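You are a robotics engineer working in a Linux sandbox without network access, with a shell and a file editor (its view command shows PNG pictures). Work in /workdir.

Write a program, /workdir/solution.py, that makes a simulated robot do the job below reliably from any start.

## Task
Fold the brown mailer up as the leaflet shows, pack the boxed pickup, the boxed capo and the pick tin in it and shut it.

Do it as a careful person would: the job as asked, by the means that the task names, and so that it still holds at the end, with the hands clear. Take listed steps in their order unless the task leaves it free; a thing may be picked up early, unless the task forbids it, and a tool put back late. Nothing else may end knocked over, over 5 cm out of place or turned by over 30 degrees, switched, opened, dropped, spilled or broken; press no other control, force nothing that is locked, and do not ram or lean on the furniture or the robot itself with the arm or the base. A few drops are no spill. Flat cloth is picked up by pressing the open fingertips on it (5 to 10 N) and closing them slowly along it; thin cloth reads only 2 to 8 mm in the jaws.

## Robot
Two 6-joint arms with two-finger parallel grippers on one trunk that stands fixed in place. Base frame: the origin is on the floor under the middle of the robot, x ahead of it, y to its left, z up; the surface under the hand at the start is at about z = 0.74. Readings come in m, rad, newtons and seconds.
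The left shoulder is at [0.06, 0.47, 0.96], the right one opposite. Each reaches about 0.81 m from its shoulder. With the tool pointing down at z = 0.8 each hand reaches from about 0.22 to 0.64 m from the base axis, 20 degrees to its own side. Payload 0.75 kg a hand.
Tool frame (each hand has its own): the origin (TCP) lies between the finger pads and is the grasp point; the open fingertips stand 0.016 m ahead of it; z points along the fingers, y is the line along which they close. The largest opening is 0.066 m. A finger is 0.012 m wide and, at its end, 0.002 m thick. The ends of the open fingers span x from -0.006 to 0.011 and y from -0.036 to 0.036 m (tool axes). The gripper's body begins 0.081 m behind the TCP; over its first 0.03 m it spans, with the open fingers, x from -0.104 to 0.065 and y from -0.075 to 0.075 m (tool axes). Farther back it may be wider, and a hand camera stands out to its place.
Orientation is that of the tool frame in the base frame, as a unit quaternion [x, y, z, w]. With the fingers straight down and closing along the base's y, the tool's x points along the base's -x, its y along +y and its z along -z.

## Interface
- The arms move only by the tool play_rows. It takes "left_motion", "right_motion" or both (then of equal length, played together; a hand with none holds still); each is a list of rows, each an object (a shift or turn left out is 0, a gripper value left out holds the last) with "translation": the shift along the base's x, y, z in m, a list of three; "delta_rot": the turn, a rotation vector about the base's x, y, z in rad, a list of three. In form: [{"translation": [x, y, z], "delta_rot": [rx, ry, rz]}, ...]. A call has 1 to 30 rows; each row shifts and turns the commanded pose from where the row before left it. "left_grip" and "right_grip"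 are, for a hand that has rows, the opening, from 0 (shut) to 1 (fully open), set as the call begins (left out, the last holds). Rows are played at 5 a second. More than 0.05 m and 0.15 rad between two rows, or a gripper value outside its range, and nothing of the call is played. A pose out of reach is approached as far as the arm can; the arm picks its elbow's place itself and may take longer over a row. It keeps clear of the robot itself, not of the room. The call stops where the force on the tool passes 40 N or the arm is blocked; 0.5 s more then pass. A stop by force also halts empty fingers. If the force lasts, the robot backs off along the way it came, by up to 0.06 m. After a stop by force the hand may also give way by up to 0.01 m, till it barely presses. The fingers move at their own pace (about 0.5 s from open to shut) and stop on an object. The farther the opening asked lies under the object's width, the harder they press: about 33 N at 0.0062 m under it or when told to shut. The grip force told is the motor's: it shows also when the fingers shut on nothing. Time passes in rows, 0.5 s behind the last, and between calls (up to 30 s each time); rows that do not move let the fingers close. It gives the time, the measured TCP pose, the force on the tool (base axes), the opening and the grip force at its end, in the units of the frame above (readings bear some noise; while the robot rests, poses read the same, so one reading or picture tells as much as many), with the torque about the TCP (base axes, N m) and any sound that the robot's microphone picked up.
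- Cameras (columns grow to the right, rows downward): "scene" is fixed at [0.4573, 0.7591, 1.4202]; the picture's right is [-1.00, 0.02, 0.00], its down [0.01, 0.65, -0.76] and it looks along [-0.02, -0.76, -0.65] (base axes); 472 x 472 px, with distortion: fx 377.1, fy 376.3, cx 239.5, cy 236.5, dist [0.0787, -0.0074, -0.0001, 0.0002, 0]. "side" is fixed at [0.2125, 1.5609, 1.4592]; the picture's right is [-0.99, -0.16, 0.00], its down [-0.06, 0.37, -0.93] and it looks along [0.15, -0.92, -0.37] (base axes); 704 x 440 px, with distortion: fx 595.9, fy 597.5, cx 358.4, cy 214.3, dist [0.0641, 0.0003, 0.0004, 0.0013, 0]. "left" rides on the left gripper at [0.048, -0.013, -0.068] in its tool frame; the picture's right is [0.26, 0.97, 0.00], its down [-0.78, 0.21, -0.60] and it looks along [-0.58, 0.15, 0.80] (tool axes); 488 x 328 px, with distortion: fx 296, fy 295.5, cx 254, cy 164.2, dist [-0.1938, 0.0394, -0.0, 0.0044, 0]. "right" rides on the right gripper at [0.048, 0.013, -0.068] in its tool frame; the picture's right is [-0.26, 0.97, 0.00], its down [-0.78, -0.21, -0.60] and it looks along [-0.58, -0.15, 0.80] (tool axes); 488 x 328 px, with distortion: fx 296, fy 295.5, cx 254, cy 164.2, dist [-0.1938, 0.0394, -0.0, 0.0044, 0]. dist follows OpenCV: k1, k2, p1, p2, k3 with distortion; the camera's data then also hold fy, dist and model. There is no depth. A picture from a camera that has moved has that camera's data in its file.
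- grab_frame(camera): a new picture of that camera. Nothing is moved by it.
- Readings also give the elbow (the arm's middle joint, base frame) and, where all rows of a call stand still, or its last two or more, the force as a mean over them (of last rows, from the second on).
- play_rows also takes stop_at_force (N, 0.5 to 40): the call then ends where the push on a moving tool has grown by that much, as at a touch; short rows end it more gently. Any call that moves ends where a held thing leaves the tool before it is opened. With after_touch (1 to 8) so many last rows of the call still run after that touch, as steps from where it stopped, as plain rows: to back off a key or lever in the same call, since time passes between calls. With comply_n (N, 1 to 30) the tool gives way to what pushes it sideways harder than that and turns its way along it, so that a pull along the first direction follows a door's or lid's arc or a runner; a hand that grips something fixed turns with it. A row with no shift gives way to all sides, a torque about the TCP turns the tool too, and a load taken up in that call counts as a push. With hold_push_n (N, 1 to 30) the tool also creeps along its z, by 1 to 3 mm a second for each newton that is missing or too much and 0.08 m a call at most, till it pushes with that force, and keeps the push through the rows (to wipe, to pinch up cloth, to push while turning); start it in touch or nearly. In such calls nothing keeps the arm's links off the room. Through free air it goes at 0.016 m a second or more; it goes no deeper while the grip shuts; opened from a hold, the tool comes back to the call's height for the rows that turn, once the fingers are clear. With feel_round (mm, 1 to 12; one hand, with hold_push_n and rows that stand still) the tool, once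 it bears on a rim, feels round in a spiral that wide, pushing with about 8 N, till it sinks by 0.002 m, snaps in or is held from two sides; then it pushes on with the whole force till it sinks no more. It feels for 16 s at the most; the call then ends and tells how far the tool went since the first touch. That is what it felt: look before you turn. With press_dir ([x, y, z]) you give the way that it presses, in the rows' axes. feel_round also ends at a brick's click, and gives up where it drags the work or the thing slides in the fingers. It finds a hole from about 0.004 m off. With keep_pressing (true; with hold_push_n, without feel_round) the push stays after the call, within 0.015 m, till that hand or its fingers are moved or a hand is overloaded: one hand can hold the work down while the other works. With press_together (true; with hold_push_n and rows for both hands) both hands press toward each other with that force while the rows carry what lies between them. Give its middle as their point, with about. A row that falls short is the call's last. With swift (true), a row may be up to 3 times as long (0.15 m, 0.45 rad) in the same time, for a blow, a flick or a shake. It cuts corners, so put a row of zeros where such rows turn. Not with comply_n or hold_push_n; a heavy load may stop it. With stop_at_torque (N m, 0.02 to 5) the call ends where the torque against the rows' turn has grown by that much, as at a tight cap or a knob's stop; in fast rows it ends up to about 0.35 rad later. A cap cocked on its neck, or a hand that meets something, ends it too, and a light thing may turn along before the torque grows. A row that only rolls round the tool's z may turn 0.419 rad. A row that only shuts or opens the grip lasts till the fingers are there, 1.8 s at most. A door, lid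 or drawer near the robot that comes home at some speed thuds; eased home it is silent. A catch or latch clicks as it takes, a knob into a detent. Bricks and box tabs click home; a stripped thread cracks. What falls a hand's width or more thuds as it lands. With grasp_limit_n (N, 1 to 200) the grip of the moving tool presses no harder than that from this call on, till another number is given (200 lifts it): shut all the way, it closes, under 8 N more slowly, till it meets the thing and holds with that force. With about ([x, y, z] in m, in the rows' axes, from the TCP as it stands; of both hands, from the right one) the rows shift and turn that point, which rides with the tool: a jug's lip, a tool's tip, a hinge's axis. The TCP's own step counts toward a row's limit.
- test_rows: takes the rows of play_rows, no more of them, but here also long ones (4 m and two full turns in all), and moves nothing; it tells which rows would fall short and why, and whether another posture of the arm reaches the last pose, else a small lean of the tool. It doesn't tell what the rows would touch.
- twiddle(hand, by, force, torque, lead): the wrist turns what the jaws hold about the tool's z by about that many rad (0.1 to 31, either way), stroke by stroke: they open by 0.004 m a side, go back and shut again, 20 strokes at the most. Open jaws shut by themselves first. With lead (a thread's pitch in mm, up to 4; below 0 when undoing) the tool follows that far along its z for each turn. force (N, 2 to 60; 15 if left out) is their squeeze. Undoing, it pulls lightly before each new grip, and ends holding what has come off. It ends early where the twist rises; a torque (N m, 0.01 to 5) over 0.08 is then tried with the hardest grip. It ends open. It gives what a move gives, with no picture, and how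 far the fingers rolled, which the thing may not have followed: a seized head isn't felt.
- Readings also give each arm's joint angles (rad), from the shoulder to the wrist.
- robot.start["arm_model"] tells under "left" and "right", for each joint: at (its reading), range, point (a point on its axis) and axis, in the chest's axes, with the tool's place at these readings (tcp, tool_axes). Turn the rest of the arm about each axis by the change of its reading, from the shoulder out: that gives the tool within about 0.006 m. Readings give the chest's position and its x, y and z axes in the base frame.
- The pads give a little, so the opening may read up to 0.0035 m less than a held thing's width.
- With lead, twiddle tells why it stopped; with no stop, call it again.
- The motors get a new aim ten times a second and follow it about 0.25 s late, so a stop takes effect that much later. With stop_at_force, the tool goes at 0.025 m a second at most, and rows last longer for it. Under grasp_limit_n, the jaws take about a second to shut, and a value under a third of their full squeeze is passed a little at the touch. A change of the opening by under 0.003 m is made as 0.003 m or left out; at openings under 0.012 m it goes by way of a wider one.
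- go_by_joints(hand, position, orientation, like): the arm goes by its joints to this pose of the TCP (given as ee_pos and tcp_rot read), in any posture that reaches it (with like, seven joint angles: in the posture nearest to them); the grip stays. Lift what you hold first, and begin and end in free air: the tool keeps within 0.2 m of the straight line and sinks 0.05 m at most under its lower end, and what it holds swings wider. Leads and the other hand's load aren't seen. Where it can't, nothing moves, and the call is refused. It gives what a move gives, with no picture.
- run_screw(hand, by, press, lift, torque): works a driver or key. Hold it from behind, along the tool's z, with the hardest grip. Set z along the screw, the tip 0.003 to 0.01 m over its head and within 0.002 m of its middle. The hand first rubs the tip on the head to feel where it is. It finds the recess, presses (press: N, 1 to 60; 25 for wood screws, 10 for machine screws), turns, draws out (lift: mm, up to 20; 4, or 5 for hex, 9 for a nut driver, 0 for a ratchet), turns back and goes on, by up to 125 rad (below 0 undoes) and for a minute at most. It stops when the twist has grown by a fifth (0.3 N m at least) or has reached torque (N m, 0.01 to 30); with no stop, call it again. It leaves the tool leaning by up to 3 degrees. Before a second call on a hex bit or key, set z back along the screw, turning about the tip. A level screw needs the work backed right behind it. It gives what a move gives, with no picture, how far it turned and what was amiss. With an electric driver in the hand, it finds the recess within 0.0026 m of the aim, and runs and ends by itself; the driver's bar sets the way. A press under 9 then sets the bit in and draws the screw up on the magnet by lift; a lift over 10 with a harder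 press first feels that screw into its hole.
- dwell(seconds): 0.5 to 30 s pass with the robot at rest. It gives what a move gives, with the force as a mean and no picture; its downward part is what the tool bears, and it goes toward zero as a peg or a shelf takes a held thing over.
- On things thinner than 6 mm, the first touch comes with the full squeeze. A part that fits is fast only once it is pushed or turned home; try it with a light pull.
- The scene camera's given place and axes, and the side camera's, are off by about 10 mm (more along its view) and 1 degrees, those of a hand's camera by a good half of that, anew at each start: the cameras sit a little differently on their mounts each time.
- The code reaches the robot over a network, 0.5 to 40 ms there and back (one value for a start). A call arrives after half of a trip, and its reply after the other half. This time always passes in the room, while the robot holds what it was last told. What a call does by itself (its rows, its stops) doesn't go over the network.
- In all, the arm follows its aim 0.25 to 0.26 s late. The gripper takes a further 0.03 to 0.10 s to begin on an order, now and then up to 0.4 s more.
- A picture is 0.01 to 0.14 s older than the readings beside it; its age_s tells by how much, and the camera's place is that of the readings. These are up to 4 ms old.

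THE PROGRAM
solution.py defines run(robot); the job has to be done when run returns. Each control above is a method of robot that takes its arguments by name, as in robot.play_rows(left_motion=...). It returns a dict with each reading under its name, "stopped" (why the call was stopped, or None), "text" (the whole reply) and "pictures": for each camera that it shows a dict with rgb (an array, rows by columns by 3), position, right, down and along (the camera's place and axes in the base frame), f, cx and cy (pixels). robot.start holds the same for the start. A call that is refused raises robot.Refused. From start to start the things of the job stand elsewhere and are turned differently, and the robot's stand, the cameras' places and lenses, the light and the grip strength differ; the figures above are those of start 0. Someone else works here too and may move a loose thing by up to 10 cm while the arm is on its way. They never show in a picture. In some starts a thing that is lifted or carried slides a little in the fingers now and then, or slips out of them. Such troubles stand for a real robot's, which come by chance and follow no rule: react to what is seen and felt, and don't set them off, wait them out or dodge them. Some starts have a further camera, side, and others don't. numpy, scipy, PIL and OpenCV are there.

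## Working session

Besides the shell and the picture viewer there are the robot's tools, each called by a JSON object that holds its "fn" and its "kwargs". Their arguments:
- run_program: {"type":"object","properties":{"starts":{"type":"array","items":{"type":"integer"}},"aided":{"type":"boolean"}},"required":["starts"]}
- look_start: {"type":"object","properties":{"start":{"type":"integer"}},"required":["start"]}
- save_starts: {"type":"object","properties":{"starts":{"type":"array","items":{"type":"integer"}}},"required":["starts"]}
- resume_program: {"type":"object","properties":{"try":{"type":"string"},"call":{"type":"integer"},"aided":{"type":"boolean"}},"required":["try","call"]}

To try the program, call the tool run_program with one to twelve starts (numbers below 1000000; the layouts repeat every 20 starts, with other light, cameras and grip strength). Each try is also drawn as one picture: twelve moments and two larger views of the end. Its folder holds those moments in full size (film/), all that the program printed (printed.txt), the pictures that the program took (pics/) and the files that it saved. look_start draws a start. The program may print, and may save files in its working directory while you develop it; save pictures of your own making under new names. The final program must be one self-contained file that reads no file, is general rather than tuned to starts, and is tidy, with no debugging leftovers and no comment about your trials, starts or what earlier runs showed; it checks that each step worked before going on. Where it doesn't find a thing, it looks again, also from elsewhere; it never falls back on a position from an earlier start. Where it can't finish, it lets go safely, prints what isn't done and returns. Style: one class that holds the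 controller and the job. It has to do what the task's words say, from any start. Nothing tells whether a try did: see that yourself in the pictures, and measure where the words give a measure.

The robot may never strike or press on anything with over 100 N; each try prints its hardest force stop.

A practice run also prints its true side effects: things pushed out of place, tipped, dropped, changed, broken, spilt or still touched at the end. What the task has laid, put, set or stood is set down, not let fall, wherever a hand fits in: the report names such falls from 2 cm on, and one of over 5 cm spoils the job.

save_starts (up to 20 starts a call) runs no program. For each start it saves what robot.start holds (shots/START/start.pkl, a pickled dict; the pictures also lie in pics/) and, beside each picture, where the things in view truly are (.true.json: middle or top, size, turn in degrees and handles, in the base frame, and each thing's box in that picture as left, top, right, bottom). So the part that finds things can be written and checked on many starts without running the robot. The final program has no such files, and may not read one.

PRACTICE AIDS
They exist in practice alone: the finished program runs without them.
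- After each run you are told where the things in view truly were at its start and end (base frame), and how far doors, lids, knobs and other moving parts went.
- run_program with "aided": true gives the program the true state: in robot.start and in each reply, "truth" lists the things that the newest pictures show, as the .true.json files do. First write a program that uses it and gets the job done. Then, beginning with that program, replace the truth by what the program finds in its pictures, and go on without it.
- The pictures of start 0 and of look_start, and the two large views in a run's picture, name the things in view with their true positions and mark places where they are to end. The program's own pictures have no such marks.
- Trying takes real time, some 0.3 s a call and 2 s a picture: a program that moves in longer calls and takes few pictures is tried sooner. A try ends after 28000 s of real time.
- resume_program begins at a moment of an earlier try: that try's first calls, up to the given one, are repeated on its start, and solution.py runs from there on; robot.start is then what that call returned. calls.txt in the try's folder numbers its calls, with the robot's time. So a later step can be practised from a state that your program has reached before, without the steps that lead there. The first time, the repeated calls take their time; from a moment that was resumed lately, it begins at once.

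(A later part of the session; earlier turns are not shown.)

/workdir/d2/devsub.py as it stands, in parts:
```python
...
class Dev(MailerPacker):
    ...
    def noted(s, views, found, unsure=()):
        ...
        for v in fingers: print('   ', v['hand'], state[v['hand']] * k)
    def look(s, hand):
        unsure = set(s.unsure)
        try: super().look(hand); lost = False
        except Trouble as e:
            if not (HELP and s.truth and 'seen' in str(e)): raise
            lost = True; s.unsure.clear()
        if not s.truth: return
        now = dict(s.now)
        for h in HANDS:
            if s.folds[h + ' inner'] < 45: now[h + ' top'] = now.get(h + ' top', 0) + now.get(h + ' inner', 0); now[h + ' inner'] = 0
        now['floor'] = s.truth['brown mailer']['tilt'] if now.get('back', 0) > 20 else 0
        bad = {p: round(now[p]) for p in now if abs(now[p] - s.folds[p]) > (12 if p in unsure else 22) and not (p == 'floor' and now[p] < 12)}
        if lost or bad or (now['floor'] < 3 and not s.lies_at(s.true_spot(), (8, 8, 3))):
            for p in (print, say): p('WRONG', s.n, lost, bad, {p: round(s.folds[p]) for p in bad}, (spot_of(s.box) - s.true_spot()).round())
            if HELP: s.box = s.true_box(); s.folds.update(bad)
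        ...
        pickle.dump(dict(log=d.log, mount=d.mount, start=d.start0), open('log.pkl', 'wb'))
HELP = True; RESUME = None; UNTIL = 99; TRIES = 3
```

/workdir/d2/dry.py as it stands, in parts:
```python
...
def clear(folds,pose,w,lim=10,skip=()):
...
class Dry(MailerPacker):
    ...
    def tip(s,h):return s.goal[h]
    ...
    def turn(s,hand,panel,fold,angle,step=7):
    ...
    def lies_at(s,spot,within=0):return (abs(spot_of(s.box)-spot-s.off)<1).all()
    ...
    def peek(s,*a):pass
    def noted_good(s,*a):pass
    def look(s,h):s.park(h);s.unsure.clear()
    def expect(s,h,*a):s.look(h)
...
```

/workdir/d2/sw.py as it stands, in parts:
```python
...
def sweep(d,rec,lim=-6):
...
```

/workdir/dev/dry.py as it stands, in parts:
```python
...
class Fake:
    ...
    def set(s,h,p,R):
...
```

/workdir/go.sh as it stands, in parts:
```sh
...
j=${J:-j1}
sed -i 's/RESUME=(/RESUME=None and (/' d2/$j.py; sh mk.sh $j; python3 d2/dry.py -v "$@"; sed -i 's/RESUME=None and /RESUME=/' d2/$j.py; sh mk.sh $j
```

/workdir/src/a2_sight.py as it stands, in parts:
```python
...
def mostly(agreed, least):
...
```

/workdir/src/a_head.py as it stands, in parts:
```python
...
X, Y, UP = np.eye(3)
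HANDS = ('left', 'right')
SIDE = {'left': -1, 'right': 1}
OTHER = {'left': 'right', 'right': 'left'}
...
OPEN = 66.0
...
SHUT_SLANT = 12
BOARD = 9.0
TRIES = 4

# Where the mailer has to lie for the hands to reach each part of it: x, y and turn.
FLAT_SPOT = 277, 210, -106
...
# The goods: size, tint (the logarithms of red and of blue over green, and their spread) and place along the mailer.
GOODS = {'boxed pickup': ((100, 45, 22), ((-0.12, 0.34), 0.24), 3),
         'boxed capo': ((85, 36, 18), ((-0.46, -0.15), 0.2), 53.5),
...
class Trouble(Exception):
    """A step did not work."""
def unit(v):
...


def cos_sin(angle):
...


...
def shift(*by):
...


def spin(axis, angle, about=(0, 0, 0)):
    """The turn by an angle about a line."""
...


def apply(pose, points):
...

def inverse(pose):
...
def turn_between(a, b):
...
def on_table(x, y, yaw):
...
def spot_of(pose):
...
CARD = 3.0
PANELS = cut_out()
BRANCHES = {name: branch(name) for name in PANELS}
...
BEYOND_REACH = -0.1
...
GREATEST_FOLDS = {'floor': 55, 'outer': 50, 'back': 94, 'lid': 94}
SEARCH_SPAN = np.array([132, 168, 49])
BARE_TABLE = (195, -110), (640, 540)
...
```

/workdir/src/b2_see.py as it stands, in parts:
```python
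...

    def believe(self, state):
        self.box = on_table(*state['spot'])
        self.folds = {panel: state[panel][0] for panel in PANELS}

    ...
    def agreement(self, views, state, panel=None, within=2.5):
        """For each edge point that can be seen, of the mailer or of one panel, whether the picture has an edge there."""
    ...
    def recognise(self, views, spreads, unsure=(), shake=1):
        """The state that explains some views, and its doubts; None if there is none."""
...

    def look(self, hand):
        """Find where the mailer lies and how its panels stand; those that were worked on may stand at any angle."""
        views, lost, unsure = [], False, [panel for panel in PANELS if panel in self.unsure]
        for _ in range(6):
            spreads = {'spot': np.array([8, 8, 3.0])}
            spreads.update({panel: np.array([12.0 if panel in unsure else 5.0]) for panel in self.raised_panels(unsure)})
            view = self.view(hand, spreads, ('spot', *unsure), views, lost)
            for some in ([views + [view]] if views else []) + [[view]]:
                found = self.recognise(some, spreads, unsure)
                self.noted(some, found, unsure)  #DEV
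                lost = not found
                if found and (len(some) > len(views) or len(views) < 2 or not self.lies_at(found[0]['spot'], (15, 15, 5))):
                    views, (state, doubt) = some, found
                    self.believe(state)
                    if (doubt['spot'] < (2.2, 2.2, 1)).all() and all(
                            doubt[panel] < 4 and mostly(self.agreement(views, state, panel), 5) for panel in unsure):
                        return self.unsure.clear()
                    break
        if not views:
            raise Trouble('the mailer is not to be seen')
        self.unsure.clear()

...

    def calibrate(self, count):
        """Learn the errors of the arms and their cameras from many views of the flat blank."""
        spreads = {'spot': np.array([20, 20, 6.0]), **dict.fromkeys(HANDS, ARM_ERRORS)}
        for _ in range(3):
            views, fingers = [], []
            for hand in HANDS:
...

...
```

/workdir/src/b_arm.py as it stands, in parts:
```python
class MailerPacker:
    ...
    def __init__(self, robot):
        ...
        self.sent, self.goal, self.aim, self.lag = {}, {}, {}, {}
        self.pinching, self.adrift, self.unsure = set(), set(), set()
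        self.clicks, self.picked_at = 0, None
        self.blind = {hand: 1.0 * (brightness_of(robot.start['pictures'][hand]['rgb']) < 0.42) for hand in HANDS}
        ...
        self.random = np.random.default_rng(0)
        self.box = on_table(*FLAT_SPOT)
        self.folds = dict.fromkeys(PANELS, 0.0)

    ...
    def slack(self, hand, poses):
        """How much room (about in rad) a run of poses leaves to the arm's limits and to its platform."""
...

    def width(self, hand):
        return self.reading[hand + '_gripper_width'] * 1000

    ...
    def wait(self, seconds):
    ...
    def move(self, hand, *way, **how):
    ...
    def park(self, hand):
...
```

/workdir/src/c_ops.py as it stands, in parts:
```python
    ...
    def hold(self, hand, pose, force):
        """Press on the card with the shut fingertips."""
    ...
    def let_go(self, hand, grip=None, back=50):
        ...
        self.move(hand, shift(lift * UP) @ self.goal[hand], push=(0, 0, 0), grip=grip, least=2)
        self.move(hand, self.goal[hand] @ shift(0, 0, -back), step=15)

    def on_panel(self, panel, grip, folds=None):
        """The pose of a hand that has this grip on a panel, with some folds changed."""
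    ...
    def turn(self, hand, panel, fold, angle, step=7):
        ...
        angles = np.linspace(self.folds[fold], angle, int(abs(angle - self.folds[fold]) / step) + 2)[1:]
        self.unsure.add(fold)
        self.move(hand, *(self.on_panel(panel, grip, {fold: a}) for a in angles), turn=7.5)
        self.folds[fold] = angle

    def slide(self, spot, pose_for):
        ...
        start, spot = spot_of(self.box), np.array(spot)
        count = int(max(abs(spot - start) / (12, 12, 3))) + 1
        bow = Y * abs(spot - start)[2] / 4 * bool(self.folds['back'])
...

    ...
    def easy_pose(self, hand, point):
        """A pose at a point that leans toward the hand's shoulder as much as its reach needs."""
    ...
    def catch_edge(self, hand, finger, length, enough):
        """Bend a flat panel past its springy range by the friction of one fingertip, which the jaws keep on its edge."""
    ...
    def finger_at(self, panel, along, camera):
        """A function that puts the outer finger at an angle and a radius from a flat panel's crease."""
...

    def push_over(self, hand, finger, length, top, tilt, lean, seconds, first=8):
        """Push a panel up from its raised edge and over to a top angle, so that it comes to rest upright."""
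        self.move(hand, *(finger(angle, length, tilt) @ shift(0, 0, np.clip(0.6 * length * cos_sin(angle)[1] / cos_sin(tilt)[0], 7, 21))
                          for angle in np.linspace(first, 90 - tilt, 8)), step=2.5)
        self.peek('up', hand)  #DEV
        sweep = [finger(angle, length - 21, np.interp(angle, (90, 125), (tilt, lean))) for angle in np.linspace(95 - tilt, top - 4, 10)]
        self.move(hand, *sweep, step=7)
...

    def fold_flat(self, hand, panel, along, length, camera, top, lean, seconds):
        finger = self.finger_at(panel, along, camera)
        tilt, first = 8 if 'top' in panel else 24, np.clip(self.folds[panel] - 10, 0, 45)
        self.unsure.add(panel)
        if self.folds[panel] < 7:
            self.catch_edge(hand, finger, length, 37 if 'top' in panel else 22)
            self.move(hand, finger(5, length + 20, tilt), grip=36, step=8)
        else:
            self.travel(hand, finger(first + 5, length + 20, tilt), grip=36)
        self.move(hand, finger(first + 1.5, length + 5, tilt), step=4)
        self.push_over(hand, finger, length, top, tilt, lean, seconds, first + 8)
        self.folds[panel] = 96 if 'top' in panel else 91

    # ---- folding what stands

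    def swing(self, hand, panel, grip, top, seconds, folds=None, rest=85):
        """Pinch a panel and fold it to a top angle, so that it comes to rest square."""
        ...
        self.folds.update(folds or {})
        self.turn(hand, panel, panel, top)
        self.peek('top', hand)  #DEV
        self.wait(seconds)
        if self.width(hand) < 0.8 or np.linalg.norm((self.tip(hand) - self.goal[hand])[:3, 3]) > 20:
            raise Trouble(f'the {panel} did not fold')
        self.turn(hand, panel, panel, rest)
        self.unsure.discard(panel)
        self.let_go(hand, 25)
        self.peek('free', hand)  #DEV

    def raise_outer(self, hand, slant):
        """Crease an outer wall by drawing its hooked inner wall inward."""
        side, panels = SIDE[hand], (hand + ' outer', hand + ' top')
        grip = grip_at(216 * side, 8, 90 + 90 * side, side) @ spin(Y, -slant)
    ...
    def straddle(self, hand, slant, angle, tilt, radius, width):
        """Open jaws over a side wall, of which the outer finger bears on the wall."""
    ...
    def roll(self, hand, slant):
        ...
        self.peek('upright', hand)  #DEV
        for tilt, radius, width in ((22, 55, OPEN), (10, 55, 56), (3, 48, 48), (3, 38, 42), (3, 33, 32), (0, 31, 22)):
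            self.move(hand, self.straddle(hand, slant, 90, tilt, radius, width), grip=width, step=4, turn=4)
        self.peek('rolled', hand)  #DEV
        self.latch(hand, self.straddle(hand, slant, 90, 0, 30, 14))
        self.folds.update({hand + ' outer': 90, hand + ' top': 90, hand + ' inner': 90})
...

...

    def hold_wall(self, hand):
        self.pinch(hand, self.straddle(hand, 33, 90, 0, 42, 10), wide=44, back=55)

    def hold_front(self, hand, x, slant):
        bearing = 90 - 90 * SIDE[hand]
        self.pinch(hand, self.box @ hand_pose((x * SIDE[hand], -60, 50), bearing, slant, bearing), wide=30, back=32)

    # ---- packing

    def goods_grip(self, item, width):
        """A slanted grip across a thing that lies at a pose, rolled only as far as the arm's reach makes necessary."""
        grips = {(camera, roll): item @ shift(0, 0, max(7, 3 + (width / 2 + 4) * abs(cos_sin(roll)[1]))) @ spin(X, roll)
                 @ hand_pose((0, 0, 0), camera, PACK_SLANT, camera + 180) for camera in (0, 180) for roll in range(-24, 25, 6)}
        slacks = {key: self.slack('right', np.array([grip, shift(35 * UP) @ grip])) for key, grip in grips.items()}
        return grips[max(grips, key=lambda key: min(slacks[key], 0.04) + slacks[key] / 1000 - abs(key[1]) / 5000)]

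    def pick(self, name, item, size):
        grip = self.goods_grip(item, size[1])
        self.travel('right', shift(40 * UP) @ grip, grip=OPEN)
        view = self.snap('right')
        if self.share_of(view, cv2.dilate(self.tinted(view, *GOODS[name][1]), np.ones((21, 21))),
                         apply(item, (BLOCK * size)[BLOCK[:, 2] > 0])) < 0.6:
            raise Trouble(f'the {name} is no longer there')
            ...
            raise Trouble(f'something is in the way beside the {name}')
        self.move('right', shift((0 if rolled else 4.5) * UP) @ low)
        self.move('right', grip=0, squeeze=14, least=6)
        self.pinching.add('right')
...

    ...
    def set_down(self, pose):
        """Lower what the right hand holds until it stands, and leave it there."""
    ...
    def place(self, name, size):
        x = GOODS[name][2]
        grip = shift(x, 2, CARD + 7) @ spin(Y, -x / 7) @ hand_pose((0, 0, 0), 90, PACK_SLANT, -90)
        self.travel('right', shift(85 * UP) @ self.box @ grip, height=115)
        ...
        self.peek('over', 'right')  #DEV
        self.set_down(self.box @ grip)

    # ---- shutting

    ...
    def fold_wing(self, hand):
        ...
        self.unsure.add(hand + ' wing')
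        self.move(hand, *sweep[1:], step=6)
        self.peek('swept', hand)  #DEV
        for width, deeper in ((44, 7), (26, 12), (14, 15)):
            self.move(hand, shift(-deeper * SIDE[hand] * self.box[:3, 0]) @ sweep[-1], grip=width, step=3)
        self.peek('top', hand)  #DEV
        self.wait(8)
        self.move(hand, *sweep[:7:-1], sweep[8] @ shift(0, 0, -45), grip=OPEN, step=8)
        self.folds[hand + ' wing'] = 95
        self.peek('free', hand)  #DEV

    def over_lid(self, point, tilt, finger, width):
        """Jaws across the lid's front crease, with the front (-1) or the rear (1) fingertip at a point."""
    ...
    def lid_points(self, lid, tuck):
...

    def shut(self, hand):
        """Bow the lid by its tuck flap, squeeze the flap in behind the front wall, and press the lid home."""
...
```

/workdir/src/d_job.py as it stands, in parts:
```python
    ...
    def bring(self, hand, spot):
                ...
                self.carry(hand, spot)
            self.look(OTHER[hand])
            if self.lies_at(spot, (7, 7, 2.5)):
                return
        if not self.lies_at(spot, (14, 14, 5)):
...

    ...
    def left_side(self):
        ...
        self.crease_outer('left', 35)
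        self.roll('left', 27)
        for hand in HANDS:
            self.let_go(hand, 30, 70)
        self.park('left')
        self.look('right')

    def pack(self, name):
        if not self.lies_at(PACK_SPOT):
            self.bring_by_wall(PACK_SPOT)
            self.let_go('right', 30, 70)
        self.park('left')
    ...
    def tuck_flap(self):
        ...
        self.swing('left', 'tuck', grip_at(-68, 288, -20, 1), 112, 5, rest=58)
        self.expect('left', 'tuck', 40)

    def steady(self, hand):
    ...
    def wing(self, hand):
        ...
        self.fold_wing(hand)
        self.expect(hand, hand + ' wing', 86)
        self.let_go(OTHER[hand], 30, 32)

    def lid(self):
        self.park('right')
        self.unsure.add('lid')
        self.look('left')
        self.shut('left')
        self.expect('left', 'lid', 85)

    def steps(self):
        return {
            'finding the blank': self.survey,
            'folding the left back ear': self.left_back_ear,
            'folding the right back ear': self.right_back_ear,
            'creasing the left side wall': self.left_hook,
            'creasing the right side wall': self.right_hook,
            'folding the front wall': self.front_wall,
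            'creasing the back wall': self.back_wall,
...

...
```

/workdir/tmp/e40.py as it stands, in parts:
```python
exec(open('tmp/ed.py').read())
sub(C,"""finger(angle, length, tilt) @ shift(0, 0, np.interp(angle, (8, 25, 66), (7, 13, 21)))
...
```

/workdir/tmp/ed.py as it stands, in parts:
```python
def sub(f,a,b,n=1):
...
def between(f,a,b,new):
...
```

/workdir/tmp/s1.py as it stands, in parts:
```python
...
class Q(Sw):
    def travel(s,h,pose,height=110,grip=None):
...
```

```bash
cd /workdir; cat tmp/ed.py; cp -r src src_bak4; cat > tmp/e1.py <<'E'
exec(open('tmp/ed.py').read())
# hooks: lower contact
sub(C,'''    def push_over(self, hand, finger, length, top, tilt, lean, seconds, first=8):
        """Push a panel up from its raised edge and over to a top angle, so that it comes to rest upright."""
        self.move(hand, *(finger(angle, length, tilt) @ shift(0, 0, np.clip(0.6 * length * cos_sin(angle)[1] / cos_sin(tilt)[0], 7, 21))''',
'''    def push_over(self, hand, finger, length, top, tilt, lean, seconds, first, deep=21):
        """Push a panel up from its raised edge and over to a top angle, so that it comes to rest upright."""
        self.move(hand, *(finger(angle, length, tilt) @ shift(0, 0, np.clip(0.6 * length * cos_sin(angle)[1] / cos_sin(tilt)[0], 7, deep))''')
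sub(C,"finger(angle, length - 21, np.interp","finger(angle, length - deep, np.interp")
between(C,"    def fold_flat(","    # ---- folding what stands",'''    def fold_flat(self, hand, panel, along, length, camera, top, lean, seconds):
        """Fold up a flap. A side wall is pushed low down, or it might bend at the second of its twin creases."""
        tilt, deep, width = (8, 39, 54) if 'top' in panel else (24, 21, 36)
        finger = functools.partial(self.finger_at(panel, along, camera), width=width)
        first = np.clip(self.folds[panel] - 10, 0, 45)
        self.unsure.add(panel)
        if self.folds[panel] < 7:
            self.catch_edge(hand, self.finger_at(panel, along, camera), length, 37 if 'top' in panel else 22)
            self.move(hand, finger(5, length + 20, tilt), grip=width, step=8)
        else:
            self.travel(hand, finger(first + 5, length + 20, tilt), grip=width)
        self.move(hand, finger(first + 1.5, length + 5, tilt), step=4)
        self.push_over(hand, finger, length, top, tilt, lean, seconds, first + 8, deep)
        self.folds[panel] = 96 if 'top' in panel else 91

''')
# let go within reach
sub(C,'''        self.move(hand, self.goal[hand] @ shift(0, 0, -back), step=15)
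''','''        way = [self.goal[hand] @ shift(0, 0, -far) for far in np.linspace(0, back, 5)[1:]]
        self.move(hand, *(pose for pose in way if self.slack(hand, pose[None]) > BEYOND_REACH), step=20)
''')
# a stopped turn
sub(C,'''        self.unsure.add(fold)
        self.move(hand, *(self.on_panel(panel, grip, {fold: a}) for a in angles), turn=7.5)
        self.folds[fold] = angle
''','''        way = {angle: self.on_panel(panel, grip, {fold: angle}) for angle in angles}
        self.unsure.add(fold)
        try:
            self.move(hand, *way.values(), turn=7.5)
        finally:
            self.folds[fold] = min(way, key=lambda angle: np.linalg.norm(turn_between(way[angle], self.goal[hand])))
''')
sub(C,'''        self.turn(hand, panel, panel, top)
        self.peek('top', hand)  #DEV
        self.wait(seconds)
        if self.width(hand) < 0.8 or np.linalg.norm((self.tip(hand) - self.goal[hand])[:3, 3]) > 20:
            raise Trouble(f'the {panel} did not fold')
        self.turn(hand, panel, panel, rest)
        self.unsure.discard(panel)
''','''        try:
            self.turn(hand, panel, panel, top)
        except Trouble:
            self.folds[panel] = SPRING_BACK * (self.folds[panel] - 11)
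            self.unsure.discard(panel)
            raise
        self.peek('top', hand)  #DEV
        self.wait(seconds)
        if self.width(hand) < 0.8 or np.linalg.norm((self.tip(hand) - self.goal[hand])[:3, 3]) > 20:
            raise Trouble(f'the {panel} did not fold')
        self.turn(hand, panel, panel, rest)
        self.unsure.discard(panel)
''')
sub(H,"BOARD = 9.0\n","BOARD = 9.0\nSPRING_BACK = 0.57\n")
# slow carry
sub(C,"count = int(max(abs(spot - start) / (12, 12, 3))) + 1","count = int(max(abs(spot - start) / (12, 12, 3)) * (3 if self.packed else 1)) + 1")
sub(A,"self.clicks, self.picked_at = 0, None","self.clicks, self.picked_at, self.packed = 0, None, False")
# roll and latch
sub(C,"((22, 55, OPEN), (10, 55, 56), (3, 48, 48), (3, 38, 42), (3, 33, 32), (0, 31, 22))","((22, 55, OPEN), (10, 55, 56), (3, 46, 50), (3, 34, 46), (3, 24, 41), (3, 21, 32), (0, 21, 25))")
between(C,"        self.latch(hand, self.straddle(hand, slant, 90, 0, 30, 14))","    def hold_wall(",'''        self.latch(hand, self.straddle(hand, slant, 90, 0, self.tip(hand)[2, 3] - self.box[2, 3] - CARD / 2, 14))
        self.folds.update({hand + ' outer': 90, hand + ' top': 82, hand + ' inner': 98})
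        self.unsure -= {hand + ' outer', hand + ' top'}

    def latch(self, hand, pose):
        """Squeeze the inner wall home in pulses, for its tabs drag on the floor; between them the jaws slide lower."""
        self.clicks = 0
        for pulse in range(15):
            self.move(hand, pose, grip=0, least=3, push=(0, 0, 0))
            self.peek('shut', hand)  #DEV
            if self.width(hand) < 5:
                raise Trouble('the side wall is not in the jaws')
            if self.width(hand) < 9.5:
                self.pinching.add(hand)
                return self.press_tabs(hand)
            if self.width(hand) > 14:
                self.move(hand, spin(self.box[:3, 1], min(7 + pulse / 2, 11) * SIDE[hand], pose[:3, 3]) @ pose, turn=3)
                self.peek('rock', hand)  #DEV
            self.move(hand, grip=0, squeeze=5, least=3)
            self.move(hand, pose, turn=3)
            if pulse > 2 and self.width(hand) > 17 and pose[2, 3] > self.box[2, 3] + 21:
                self.move(hand, push=-11 * UP, least=3)
                pose = shift((self.tip(hand) - pose)[2, 3] * UP) @ pose
                self.move(hand, pose, push=(0, 0, 0))
            self.peek('light', hand)  #DEV
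        raise Trouble('the inner wall did not come home')

    def press_tabs(self, hand):
        """Bear down on a pinched side wall until its tabs click into the floor."""
        self.move(hand, grip=0, squeeze=5, least=4)
        self.move(hand, grip=0, squeeze=20, least=3)
        for force in range(8, 27, 2):
            self.move(hand, push=-force * UP, least=3)
            self.peek(f'f{force}', hand)  #DEV
            if self.clicks and force > 14:
                self.latched.add(hand)
                break
        self.move(hand, push=(0, 0, 0), least=2)
        self.move(hand, grip=0, least=2)
        self.peek('latched', hand)  #DEV

''')
sub(A,"self.pinching, self.adrift, self.unsure = set(), set(), set()","self.pinching, self.adrift, self.unsure, self.latched = set(), set(), set(), set()")
sub(J,'''        self.roll('left', 27)
        for hand in HANDS:
            self.let_go(hand, 30, 70)
        self.park('left')
        self.look('right')
''','''        self.roll('left', 27)
        for hand in set(HANDS) - self.latched:
            self.clicks = 0
            self.press_tabs(hand)
        self.folds.update({panel: 90 for panel in PANELS if 'front' in panel or 'back' in panel})
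        for hand in HANDS:
            self.let_go(hand, 30, 70)
        self.park('left')
        self.look('right')
''')
# touch gives the front wall
sub(C,'''wide=30, back=32)
''','''wide=30, back=32)
        self.box = self.box @ shift(0, apply(inverse(self.box), self.tip(hand)[:3, 3])[1] + 61, 0)
''')
# goods
sub(C,'''for roll in range(-24, 25, 6)}
        slacks = {key: self.slack('right', np.array([grip, shift(35 * UP) @ grip])) for key, grip in grips.items()}
        return grips[max(grips, key=lambda key: min(slacks[key], 0.04) + slacks[key] / 1000 - abs(key[1]) / 5000)]
''','''for roll in range(-18, 19, 3)}
        slacks = {key: self.slack('right', np.array([grip, shift(35 * UP) @ grip])) for key, grip in grips.items()}
        best = max(grips, key=lambda key: min(slacks[key], 0.04) + slacks[key] / 1000 - abs(key[1]) / 5000 - (key[1] / 18) ** 6 / 8)
        return grips[best] if slacks[best] > BEYOND_REACH + 0.02 else None

    def draw_nearer(self, item, size):
        """Slide a thing toward the right shoulder with the fingertips on its top."""
        top = apply(item, size[2] * UP)
        self.hold('right', self.easy_pose('right', top), 5)
        self.move('right', shift(40 * unit((self.shoulder['right'] - top) * (1, 1, 0))) @ self.goal['right'], step=5)
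        self.let_go('right')
''')
sub(C,'''        grip = self.goods_grip(item, size[1])
''','''        grip = self.goods_grip(item, size[1])
        if grip is None:
            self.draw_nearer(item, size)
            raise Trouble(f'the {name} was out of reach')
''')
sub(C,'''        self.move('right', shift((0 if rolled else 4.5) * UP) @ low)
''','''        if not rolled:
            self.move('right', shift(4.5 * UP) @ low)
''')
sub(C,"grip = shift(x, 2, CARD + 7)","grip = shift(x, 5, CARD + 7)")
sub(C,"        self.set_down(self.box @ grip)\n","        self.set_down(self.box @ grip)\n        self.packed = True\n")
sub(H,"0.24), 3),","0.24), 3),");sub(H,"53.5)","56)");sub(H,"-50.5)","-53)")
# wings
sub(C,'''        self.move(hand, *sweep[1:], step=6)
        self.peek('swept', hand)  #DEV
        for width, deeper in ((44, 7), (26, 12), (14, 15)):
            self.move(hand, shift(-deeper * SIDE[hand] * self.box[:3, 0]) @ sweep[-1], grip=width, step=3)
        self.peek('top', hand)  #DEV
        self.wait(8)
        self.move(hand, *sweep[:7:-1], sweep[8] @ shift(0, 0, -45), grip=OPEN, step=8)
        self.folds[hand + ' wing'] = 95
''','''        for pose in sweep[1:]:
            self.move(hand, pose, step=6, push=np.clip(self.push[hand] + 0.12 * self.shortfall(hand) * (1, 1, 0), -7, 7))
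            self.line.append(f'{self.now.get(hand + " wing", 0):.0f}/{np.linalg.norm(self.push[hand]):.1f}/{np.linalg.norm(self.shortfall(hand)):.0f}')  #DEV
        self.peek('swept', hand)  #DEV
        blocked = np.linalg.norm(self.shortfall(hand)) > 15
        if not blocked:
            for width, deeper in ((44, 7), (26, 12), (14, 15)):
                self.move(hand, shift(-deeper * SIDE[hand] * self.box[:3, 0]) @ sweep[-1], grip=width, step=3, push=(0, 0, 0))
            self.peek('top', hand)  #DEV
            self.wait(8)
        self.move(hand, *sweep[:7:-1], sweep[8] @ shift(0, 0, -45), grip=OPEN, step=8, push=(0, 0, 0))
        if blocked:
            raise Trouble(f'the {hand} wing did not fold')
        self.folds[hand + ' wing'] = 96
        self.unsure.discard(hand + ' wing')
''')
sub(A,'''    def width(self, hand):
''','''    def shortfall(self, hand):
        return (self.goal[hand] - self.tip(hand))[:3, 3]

    def width(self, hand):
''')
sub(C,"np.linalg.norm((self.tip(hand) - self.goal[hand])[:3, 3]) > 20","np.linalg.norm(self.shortfall(hand)) > 20")
sub(J,"        self.expect(hand, hand + ' wing', 86)\n","")
sub(J,"        self.expect('left', 'tuck', 40)\n","")
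sub(J,"            self.look(OTHER[hand])\n\n    def wing","            self.look(OTHER[hand], steady=True)\n\n    def wing")
# lid
between(C,"    def shut(self, hand):",None,'''    def tuck_in(self, hand):
        """Bow the lid by its tuck flap, and squeeze the flap in behind the front wall."""
        first, rest = max(self.folds['lid'], 0), self.folds['tuck']
        self.travel(hand, self.over_lid(self.lid_points(first, rest - 20)[0], 0, -1, 62), height=250, grip=62)
        self.unsure |= {'lid', 'tuck'}
        for lid, tuck, width in ((0, rest, 62), (5, 82, 62), (10, 99, 56), (18, 103, 46), (30, 108, 46), (42, 111, 46), (55, 112, 46), (68, 112, 46)):
            lid = max(lid, first)
            tilt = max(0, lid + tuck / 2 - 90)
            self.move(hand, self.over_lid(self.lid_points(lid, tuck)[0], tilt, -1, width), grip=width, step=4, turn=4)
            self.folds.update(lid=lid, tuck=tuck)
            self.peek(f'{lid:.0f},{tuck:.0f},{width:.0f}', hand)  #DEV

    def press_lid(self, hand):
        """Press the lid home with one fingertip, which feels whether it gets there."""
        for lid, tilt in ((70, 12), (80, 8), (91, 5)):
            self.move(hand, self.over_lid(self.lid_points(lid, 90)[1], tilt, 1, OPEN), grip=OPEN, step=4, turn=4)
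            self.peek(f'{lid}', hand)  #DEV
        self.move(hand, push=-8 * UP, least=4)
        self.peek('pressed', hand)  #DEV
        self.wait(15)
        gap = -self.shortfall(hand)[2]
        self.folds.update(lid=90 - max(gap - 2, 0) * 2 / 3, tuck=90)
        self.unsure -= {'lid', 'tuck'}
        self.let_go(hand)
        self.peek('free', hand, 'side')  #DEV
        if gap > 7:
            raise Trouble('the lid does not go down')
''')
between(J,"    def lid(self):","    def steps(",'''    def lid(self):
        self.park('right')
        self.look('left', steady=True)
        if self.folds['lid'] < 68:
            self.tuck_in('left')
        else:
            self.travel('left', self.over_lid(self.lid_points(65, 90)[1], 12, 1, OPEN), height=150, grip=OPEN)
        self.press_lid('left')
        try:
            self.look('left', steady=True)
        except Trouble:
            self.unsure |= {'lid', 'tuck'}
            raise

''')
# look
between(B,"    def look(self, hand):","    def calibrate(",'''    def look(self, hand, steady=False):
        """Find where the mailer lies and how its panels stand; if it has lain steady, it should be near where it was."""
        before, views, lost, unsure = spot_of(self.box), [], False, [panel for panel in PANELS if panel in self.unsure]
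        for _ in range(6):
            spreads = {'spot': SPOT_SPREAD / (3 if steady else 1), **self.fold_spreads(unsure)}
            view = self.view(hand, spreads, ('spot', *unsure), views, lost)
            views, doubt, lost = self.take_in(view, views, spreads, unsure)
            if doubt and (doubt['spot'] < (2.2, 2.2, 1)).all() and all(
                    doubt[panel] < 4 and mostly(self.agreement(views, self.seen, panel), 5) for panel in unsure):
                break
        if not views:
            raise Trouble('the mailer is not to be seen')
        self.unsure.clear()
        if steady and not self.lies_at(before, SPOT_SPREAD):
            self.look(hand)

    def take_in(self, view, views, spreads, unsure):
        """Fit a new view together with earlier ones, else alone; gives the views now believed, their doubts, and if it is lost."""
        for some in ([views + [view]] if views else []) + [[view]]:
            found = self.recognise(some, spreads, unsure)
            self.noted(some, found, unsure)  #DEV
            if found and (len(some) > len(views) or len(views) < 2 or not self.lies_at(found[0]['spot'], (15, 15, 5))):
                self.believe(found[0])
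                return some, found[1], False
        return views, None, not found

    def fold_spreads(self, unsure):
        """How far the panels may stand from their believed angles; those that were worked on may stand anyhow."""
        numbers = {number for panel, angle in self.folds.items() if abs(angle) > 4 or panel in unsure for number in BRANCHES[panel]}
        walled = self.folds['left inner'] > 45
        return {panel: np.array([12.0 if panel in unsure else 2.5 if walled else 5.0]) for number, panel in enumerate(PANELS)
                if number in (BRANCHES['lid'] if walled else numbers) and 'inner' not in panel}

''')
sub(B,'''    def believe(self, state):
        self.box = on_table(*state['spot'])
''','''    def believe(self, state):
        self.seen, self.box = state, on_table(*state['spot'])
''')
sub(A,"        self.box = on_table(*FLAT_SPOT)\n","        self.seen, self.box = None, on_table(*FLAT_SPOT)\n")
sub(H,"SEARCH_SPAN =","SPOT_SPREAD = np.array([8, 8, 3.0])\nSEARCH_SPAN =")
sub(D,"    def look(s, hand):\n        unsure = set(s.unsure)\n        try: super().look(hand); lost","    def look(s, hand, steady=False):\n        unsure = set(s.unsure)\n        try: super().look(hand, steady); lost")
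sub(D,"HELP = True;","HELP = False;")
sub('d2/dry.py',"def look(s,h):","def look(s,h,steady=0):")
E
python tmp/e1.py && python d2/dry.py
```

```text
def sub(f,a,b,n=1):
    s=open(f).read();assert a in s,(f,a);open(f,'w').write(s.replace(a,b) if n==0 else s.replace(a,b,n))
def between(f,a,b,new):
    s=open(f).read();i=s.index(a);j=s.index(b,i) if b else len(s);open(f,'w').write(s[:i]+new+s[j:])
H,S,A,B,C,J,D='src/a_head.py','src/a2_sight.py','src/b_arm.py','src/b2_see.py','src/c_ops.py','src/d_job.py','d2/devsub.py'
back_wall/travel~ r   f-:F=10
right_side/roll r   house:T=8 house:L=8 cam:F=2 house:RW=9 rail:RI=0
left_side/roll l   house:T=8 house:L=8 house:LW=8 rail:LI=0
left_side/press_tabs l   house:L=8 house:LW=8
left_side/press_tabs r   cam:F=0
left_side/let_go l   house:L=8 house:LW=8
left_side/let_go r   cam:F=1 cam:RFE=3 cam:RO=1 rail:RT=3 rail:RI=4
wing/fold_wing/travel~ l   f-:LW=10
wing/fold_wing l   rail:LW=0
wing/fold_wing/travel~ r   f+:RW=10
wing/fold_wing r   rail:RW=0
calls 687
```

```bash
cd /workdir && ls && wc -l src/*.py d2/devsub* && cat mk.sh
```

```text
d2
dev
go.sh
mk.sh
pics
runs
shots
solution.py
src
src_bak1
src_bak2
src_bak3
src_bak4
start0
tmp
  149 src/a2_sight.py
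  223 src/a_head.py
  358 src/b2_see.py
  259 src/b_arm.py
  413 src/c_ops.py
  299 src/d_job.py
  115 d2/devsub.py
 1816 total
(cat src/a_head.py src/a2_sight.py src/b_arm.py src/b2_see.py src/c_ops.py src/d_job.py d2/devsub.py; echo "$1") > solution.py
```

```bash
cd /workdir && cat src/a_head.py
```

```text
"""Fold a roll-end mailer from its flat blank, pack three goods in it and shut it.

Lengths are in mm and angles in degrees, but joint angles in rad. A pose is a 4 x 4 matrix; a hand's
pose has the tool's axes and its origin between the fingertips. The mailer's frame lies on the table
under the middle of its floor, with y toward the lid.
"""
import functools
import itertools
import re

import cv2
import numpy as np
from scipy.ndimage import map_coordinates
from scipy.optimize import least_squares
from scipy.spatial import cKDTree
from scipy.spatial.transform import Rotation

X, Y, UP = np.eye(3)
HANDS = ('left', 'right')
SIDE = {'left': -1, 'right': 1}
OTHER = {'left': 'right', 'right': 'left'}
TABLE = 740.0
OPEN = 66.0
PACK_SLANT = 19
SHUT_SLANT = 12
BOARD = 9.0
SPRING_BACK = 0.57
TRIES = 4

# Where the mailer has to lie for the hands to reach each part of it: x, y and turn.
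FLAT_SPOT = 277, 210, -106
HOOK_SPOT = 293, 228, -93
TURNING_SPOT = 345, 205, -52
FRONT_SPOT = 366, 146, -8
BACK_SPOT = 390, 126, -7
RIGHT_EAR_SPOT = 322, 180, -76
RIGHT_WALL_SPOT = 406, 150, -52
LEFT_EAR_SPOT = 440, 110, -60
LEFT_WALL_SPOT = 430, 114, -105
PACK_SPOT = 354, 86, -12
SHUT_SPOT = 388, 128, -92
DRAG_POINTS = [(x, y, 3) for y, half in ((-25, 210), (30, 210), (95, 130), (190, 120)) for x in np.linspace(-half, half, 7)]

# The goods: size, tint (the logarithms of red and of blue over green, and their spread) and place along the mailer.
GOODS = {'boxed pickup': ((100, 45, 22), ((-0.12, 0.34), 0.24), 3),
         'boxed capo': ((85, 36, 18), ((-0.46, -0.15), 0.2), 56),
         'pick tin': ((60, 42, 16), ((0.1, -0.78), 0.3), -53)}
GOODS_AREAS = (390, -200), (500, -130), (310, -260), (330, -70), (460, -280), (360, 80), (390, -200)


class Trouble(Exception):
    """A step did not work."""


def unit(v):
    v = np.asarray(v, float)
    return v / np.linalg.norm(v, axis=-1, keepdims=True)


def cos_sin(angle):
    return np.cos(np.radians(angle)), np.sin(np.radians(angle))


def pose_of(rot=np.eye(3), origin=(0, 0, 0)):
    shape = np.broadcast_shapes(np.shape(rot)[:-2], np.shape(origin)[:-1])
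    pose = np.zeros(shape + (4, 4))
    pose[..., :3, :3], pose[..., :3, 3], pose[..., 3, 3] = rot, origin, 1
    return pose


def shift(*by):
    return pose_of(origin=np.asarray(by[0] if len(by) == 1 else by, float))


def spin(axis, angle, about=(0, 0, 0)):
    """The turn by an angle about a line."""
    c, s = cos_sin(np.asarray(angle)[..., None, None])
    cross = np.cross(np.eye(3), unit(axis))
    rot = np.eye(3) + s * cross + (1 - c) * cross @ cross
    return pose_of(rot, np.asarray(about, float) - rot @ np.asarray(about, float))


def apply(pose, points):
    return np.asarray(points, float) @ np.swapaxes(pose[..., :3, :3], -1, -2) + (
        pose[..., None, :3, 3] if pose.ndim > 2 else pose[:3, 3])


def inverse(pose):
    return np.linalg.inv(pose)


def turn_between(a, b):
    return Rotation.from_matrix(b[:3, :3] @ a[:3, :3].T).as_rotvec()


def blend(a, b, part):
    rot = Rotation.from_rotvec(turn_between(a, b) * part).as_matrix() @ a[:3, :3]
    return pose_of(rot, a[:3, 3] + part * (b[:3, 3] - a[:3, 3]))


def on_table(x, y, yaw):
    return shift(np.stack([x, y, np.full(np.shape(x), TABLE)], -1)) @ spin(UP, yaw)


def spot_of(pose):
    return np.array([pose[0, 3], pose[1, 3], np.degrees(np.arctan2(pose[1, 0], pose[0, 0]))])


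def hand_pose(tip, camera, lean=0, toward=0):
    """Fingers down with the camera's side at one bearing, then leant toward another."""
    x = np.array([*cos_sin(camera), 0])
    upright = pose_of(np.c_[x, np.cross(-UP, x), -UP])
    return shift(tip) @ spin([*cos_sin(toward + 90), 0], lean) @ upright


# The blank: for each panel its parent, a point of its crease, the way it points and its outline.
def oblong(x0, x1, y0, y1):
    return [(x0, y0), (x1, y0), (x1, y1), (x0, y1)]


def cut_out():
    ear = [(100, 64.3), (153.5, 64.3), (158.5, 69), (158.5, 113), (133, 126), (100, 128.3)]
    wing = [(92.8, 133), (102, 134.5), (112, 138.7), (122, 145.5), (132, 155.5), (143, 169), (153, 183.5),
            (153, 222.3), (92.8, 243.5)]
    tuck = [(88, 250.2), (87.6, 292), (85.3, 301), (80, 308), (71, 312.3)]
    panels = {
        'floor': (None, (0, 61.6), (0, -1), oblong(-103.2, 103.2, -61.6, 61.6)),
        'front': ('floor', (0, -61.6), (0, -1), oblong(-100, 100, -130.7, -61.6)),
        'back': ('floor', (0, 61.6), (0, 1), oblong(-100, 100, 61.6, 130.5)),
        'lid': ('back', (0, 130.5), (0, 1), oblong(-92.8, 92.8, 130.5, 250.2)),
        'tuck': ('lid', (0, 250.2), (0, 1), tuck + [(-x, y) for x, y in tuck[::-1]])}
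    for name, side in SIDE.items():
        for part, parent, crease, outline in (
                ('front ear', 'front', 100, np.multiply(ear, (1, -1))), ('back ear', 'back', 100, ear),
                ('wing', 'lid', 92.8, wing), ('outer', 'floor', 103.2, oblong(103.2, 172.6, -63, 63)),
                ('top', name + ' outer', 172.6, oblong(172.6, 179.1, -58.6, 58.6)),
                ('inner', name + ' top', 179.1, [(179.1, -58.5), (247.3, -56.2), (247.3, 56.2), (179.1, 58.5)])):
            panels[f'{name} {part}'] = parent, (side * crease, 0), (side, 0), np.multiply(outline, (side, 1))
    return panels


def grid(low, high, step):
    axes = [np.linspace(a, b, int(np.ceil((b - a) / c)) + 1) for a, b, c in np.broadcast(low, high, step)]
    return np.stack(np.meshgrid(*axes), -1).reshape(-1, len(axes))


def fill(outline):
    """Points spread over a panel."""
    outline = np.array(outline, np.float32)
    inside = [p for p in grid(outline.min(0), outline.max(0), 9) if cv2.pointPolygonTest(outline, p, True) > -2]
    return np.c_[inside, np.full(len(inside), CARD / 2)]


def branch(name):
    """The numbers of a panel and of all that hang on it."""
    return [list(PANELS).index(name)] + [number for child in PANELS if PANELS[child][0] == name for number in branch(child)]


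BLOCK = grid((-0.5, -0.5, 0), (0.5, 0.5, 1), (0.25, 0.25, 1))
CARD = 3.0
PANELS = cut_out()
BRANCHES = {name: branch(name) for name in PANELS}
PANEL_POINTS = {name: fill(panel[3]) for name, panel in PANELS.items()}


def crease(name, angle):
    """What folding a panel by an angle does to it, in the axes of the flat blank."""
    _, point, way, _ = PANELS[name]
    return spin(np.cross([*way, 0], UP), angle, [*point, CARD / 2])


def panel_poses(folds):
    poses = {None: np.eye(4)}
    for name, (parent, *_) in PANELS.items():
        poses[name] = poses[parent] @ crease(name, folds[name]) if folds.get(name) else poses[parent]
    return poses


@functools.lru_cache(64)
def stacked_poses(angles):
    poses = panel_poses(dict(zip(PANELS, angles)))
    return np.array([poses[name] for name in PANELS])


def grip_at(x, y, bearing, camera):
    """A pinch on the flat blank: the fingers point along a bearing, the camera to their left (1) or right (-1)."""
    along = np.array([*cos_sin(bearing), 0])
    side = camera * np.cross(UP, along)
    return pose_of(np.c_[side, np.cross(along, side), along], (x, y, CARD / 2))


LOW_EAR_GRIP, MIDDLE_EAR_GRIP, HIGH_EAR_GRIP = grip_at(-132, 96, -8, -1), grip_at(-134, 84, -60, 1), grip_at(-134, 96, -65, 1)

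# The arms: waist, shoulder, elbow, forearm roll, wrist pitch and wrist roll.
TCP_TO_TIP = shift(2.5, 0, 16)
WRIST_TO_TOOL = np.array([[0, 0, 1.0], [0, 1, 0], [-1, 0, 0]])
JOINT_STIFFNESS = np.array([75, 265, 227, 14, 37, 14.0]) * 1000
JOINT_SAG = np.array([0, 0.042, 0.021, 0.07, 0.055, 0]) / 1000
JOINT_FRICTION = np.array([0.0028, 0, 0.0073, 0.0027, 0.0034, 0.003])
SHOULDER_FRICTION = 0.03 / 1000
BEYOND_REACH = -0.1
PLATFORM_EDGE, PLATFORM_TOP = 180, 833
GRIPPER_BLOCKS = np.array([((-27, -76, -118), (23, 76, -91)), ((35, -34, -108), (60, 34, -84)),
                           ((-118, -30, -153), (-27, 30, -106)), ((-35, -35, -246), (30, 35, -118))], float)
GRIPPER_CORNERS = np.array([(x, y, z) for block in GRIPPER_BLOCKS
                            for x in block[:, 0] for y in block[:, 1] for z in block[:, 2]])

GRIPPER_BODY = np.vstack([grid(*block, 18) for block in GRIPPER_BLOCKS])
CLEARANCE = 24
ARM_ERRORS = np.r_[np.radians([1, 1, 1, 2, 2, 1.5]), 8, 8, 8, np.radians([1, 1, 1])]
CAMERA_SHAKE = np.r_[0.7, 0.7, 0.7, np.radians([0.2, 0.2, 0.2])]
EDGE_NOISE = 1.5
GREATEST_FOLDS = {'floor': 55, 'outer': 50, 'back': 94, 'lid': 94}
SPOT_SPREAD = np.array([8, 8, 3.0])
SEARCH_SPAN = np.array([132, 168, 49])
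BARE_TABLE = (195, -110), (640, 540)
FREE_SPACE = np.array([(1, 0, 530), (1, 0.7, 770)])


def gripper_points(width):
    fingers = [(x * (6 + back / 3), side * (width / 2 + outer * back * 0.3), -back)
               for back in range(0, 73, 12) for x in (-1, 1) for side in (-1, 1) for outer in (0, 1)]
    return np.vstack([GRIPPER_BODY, fingers])
```

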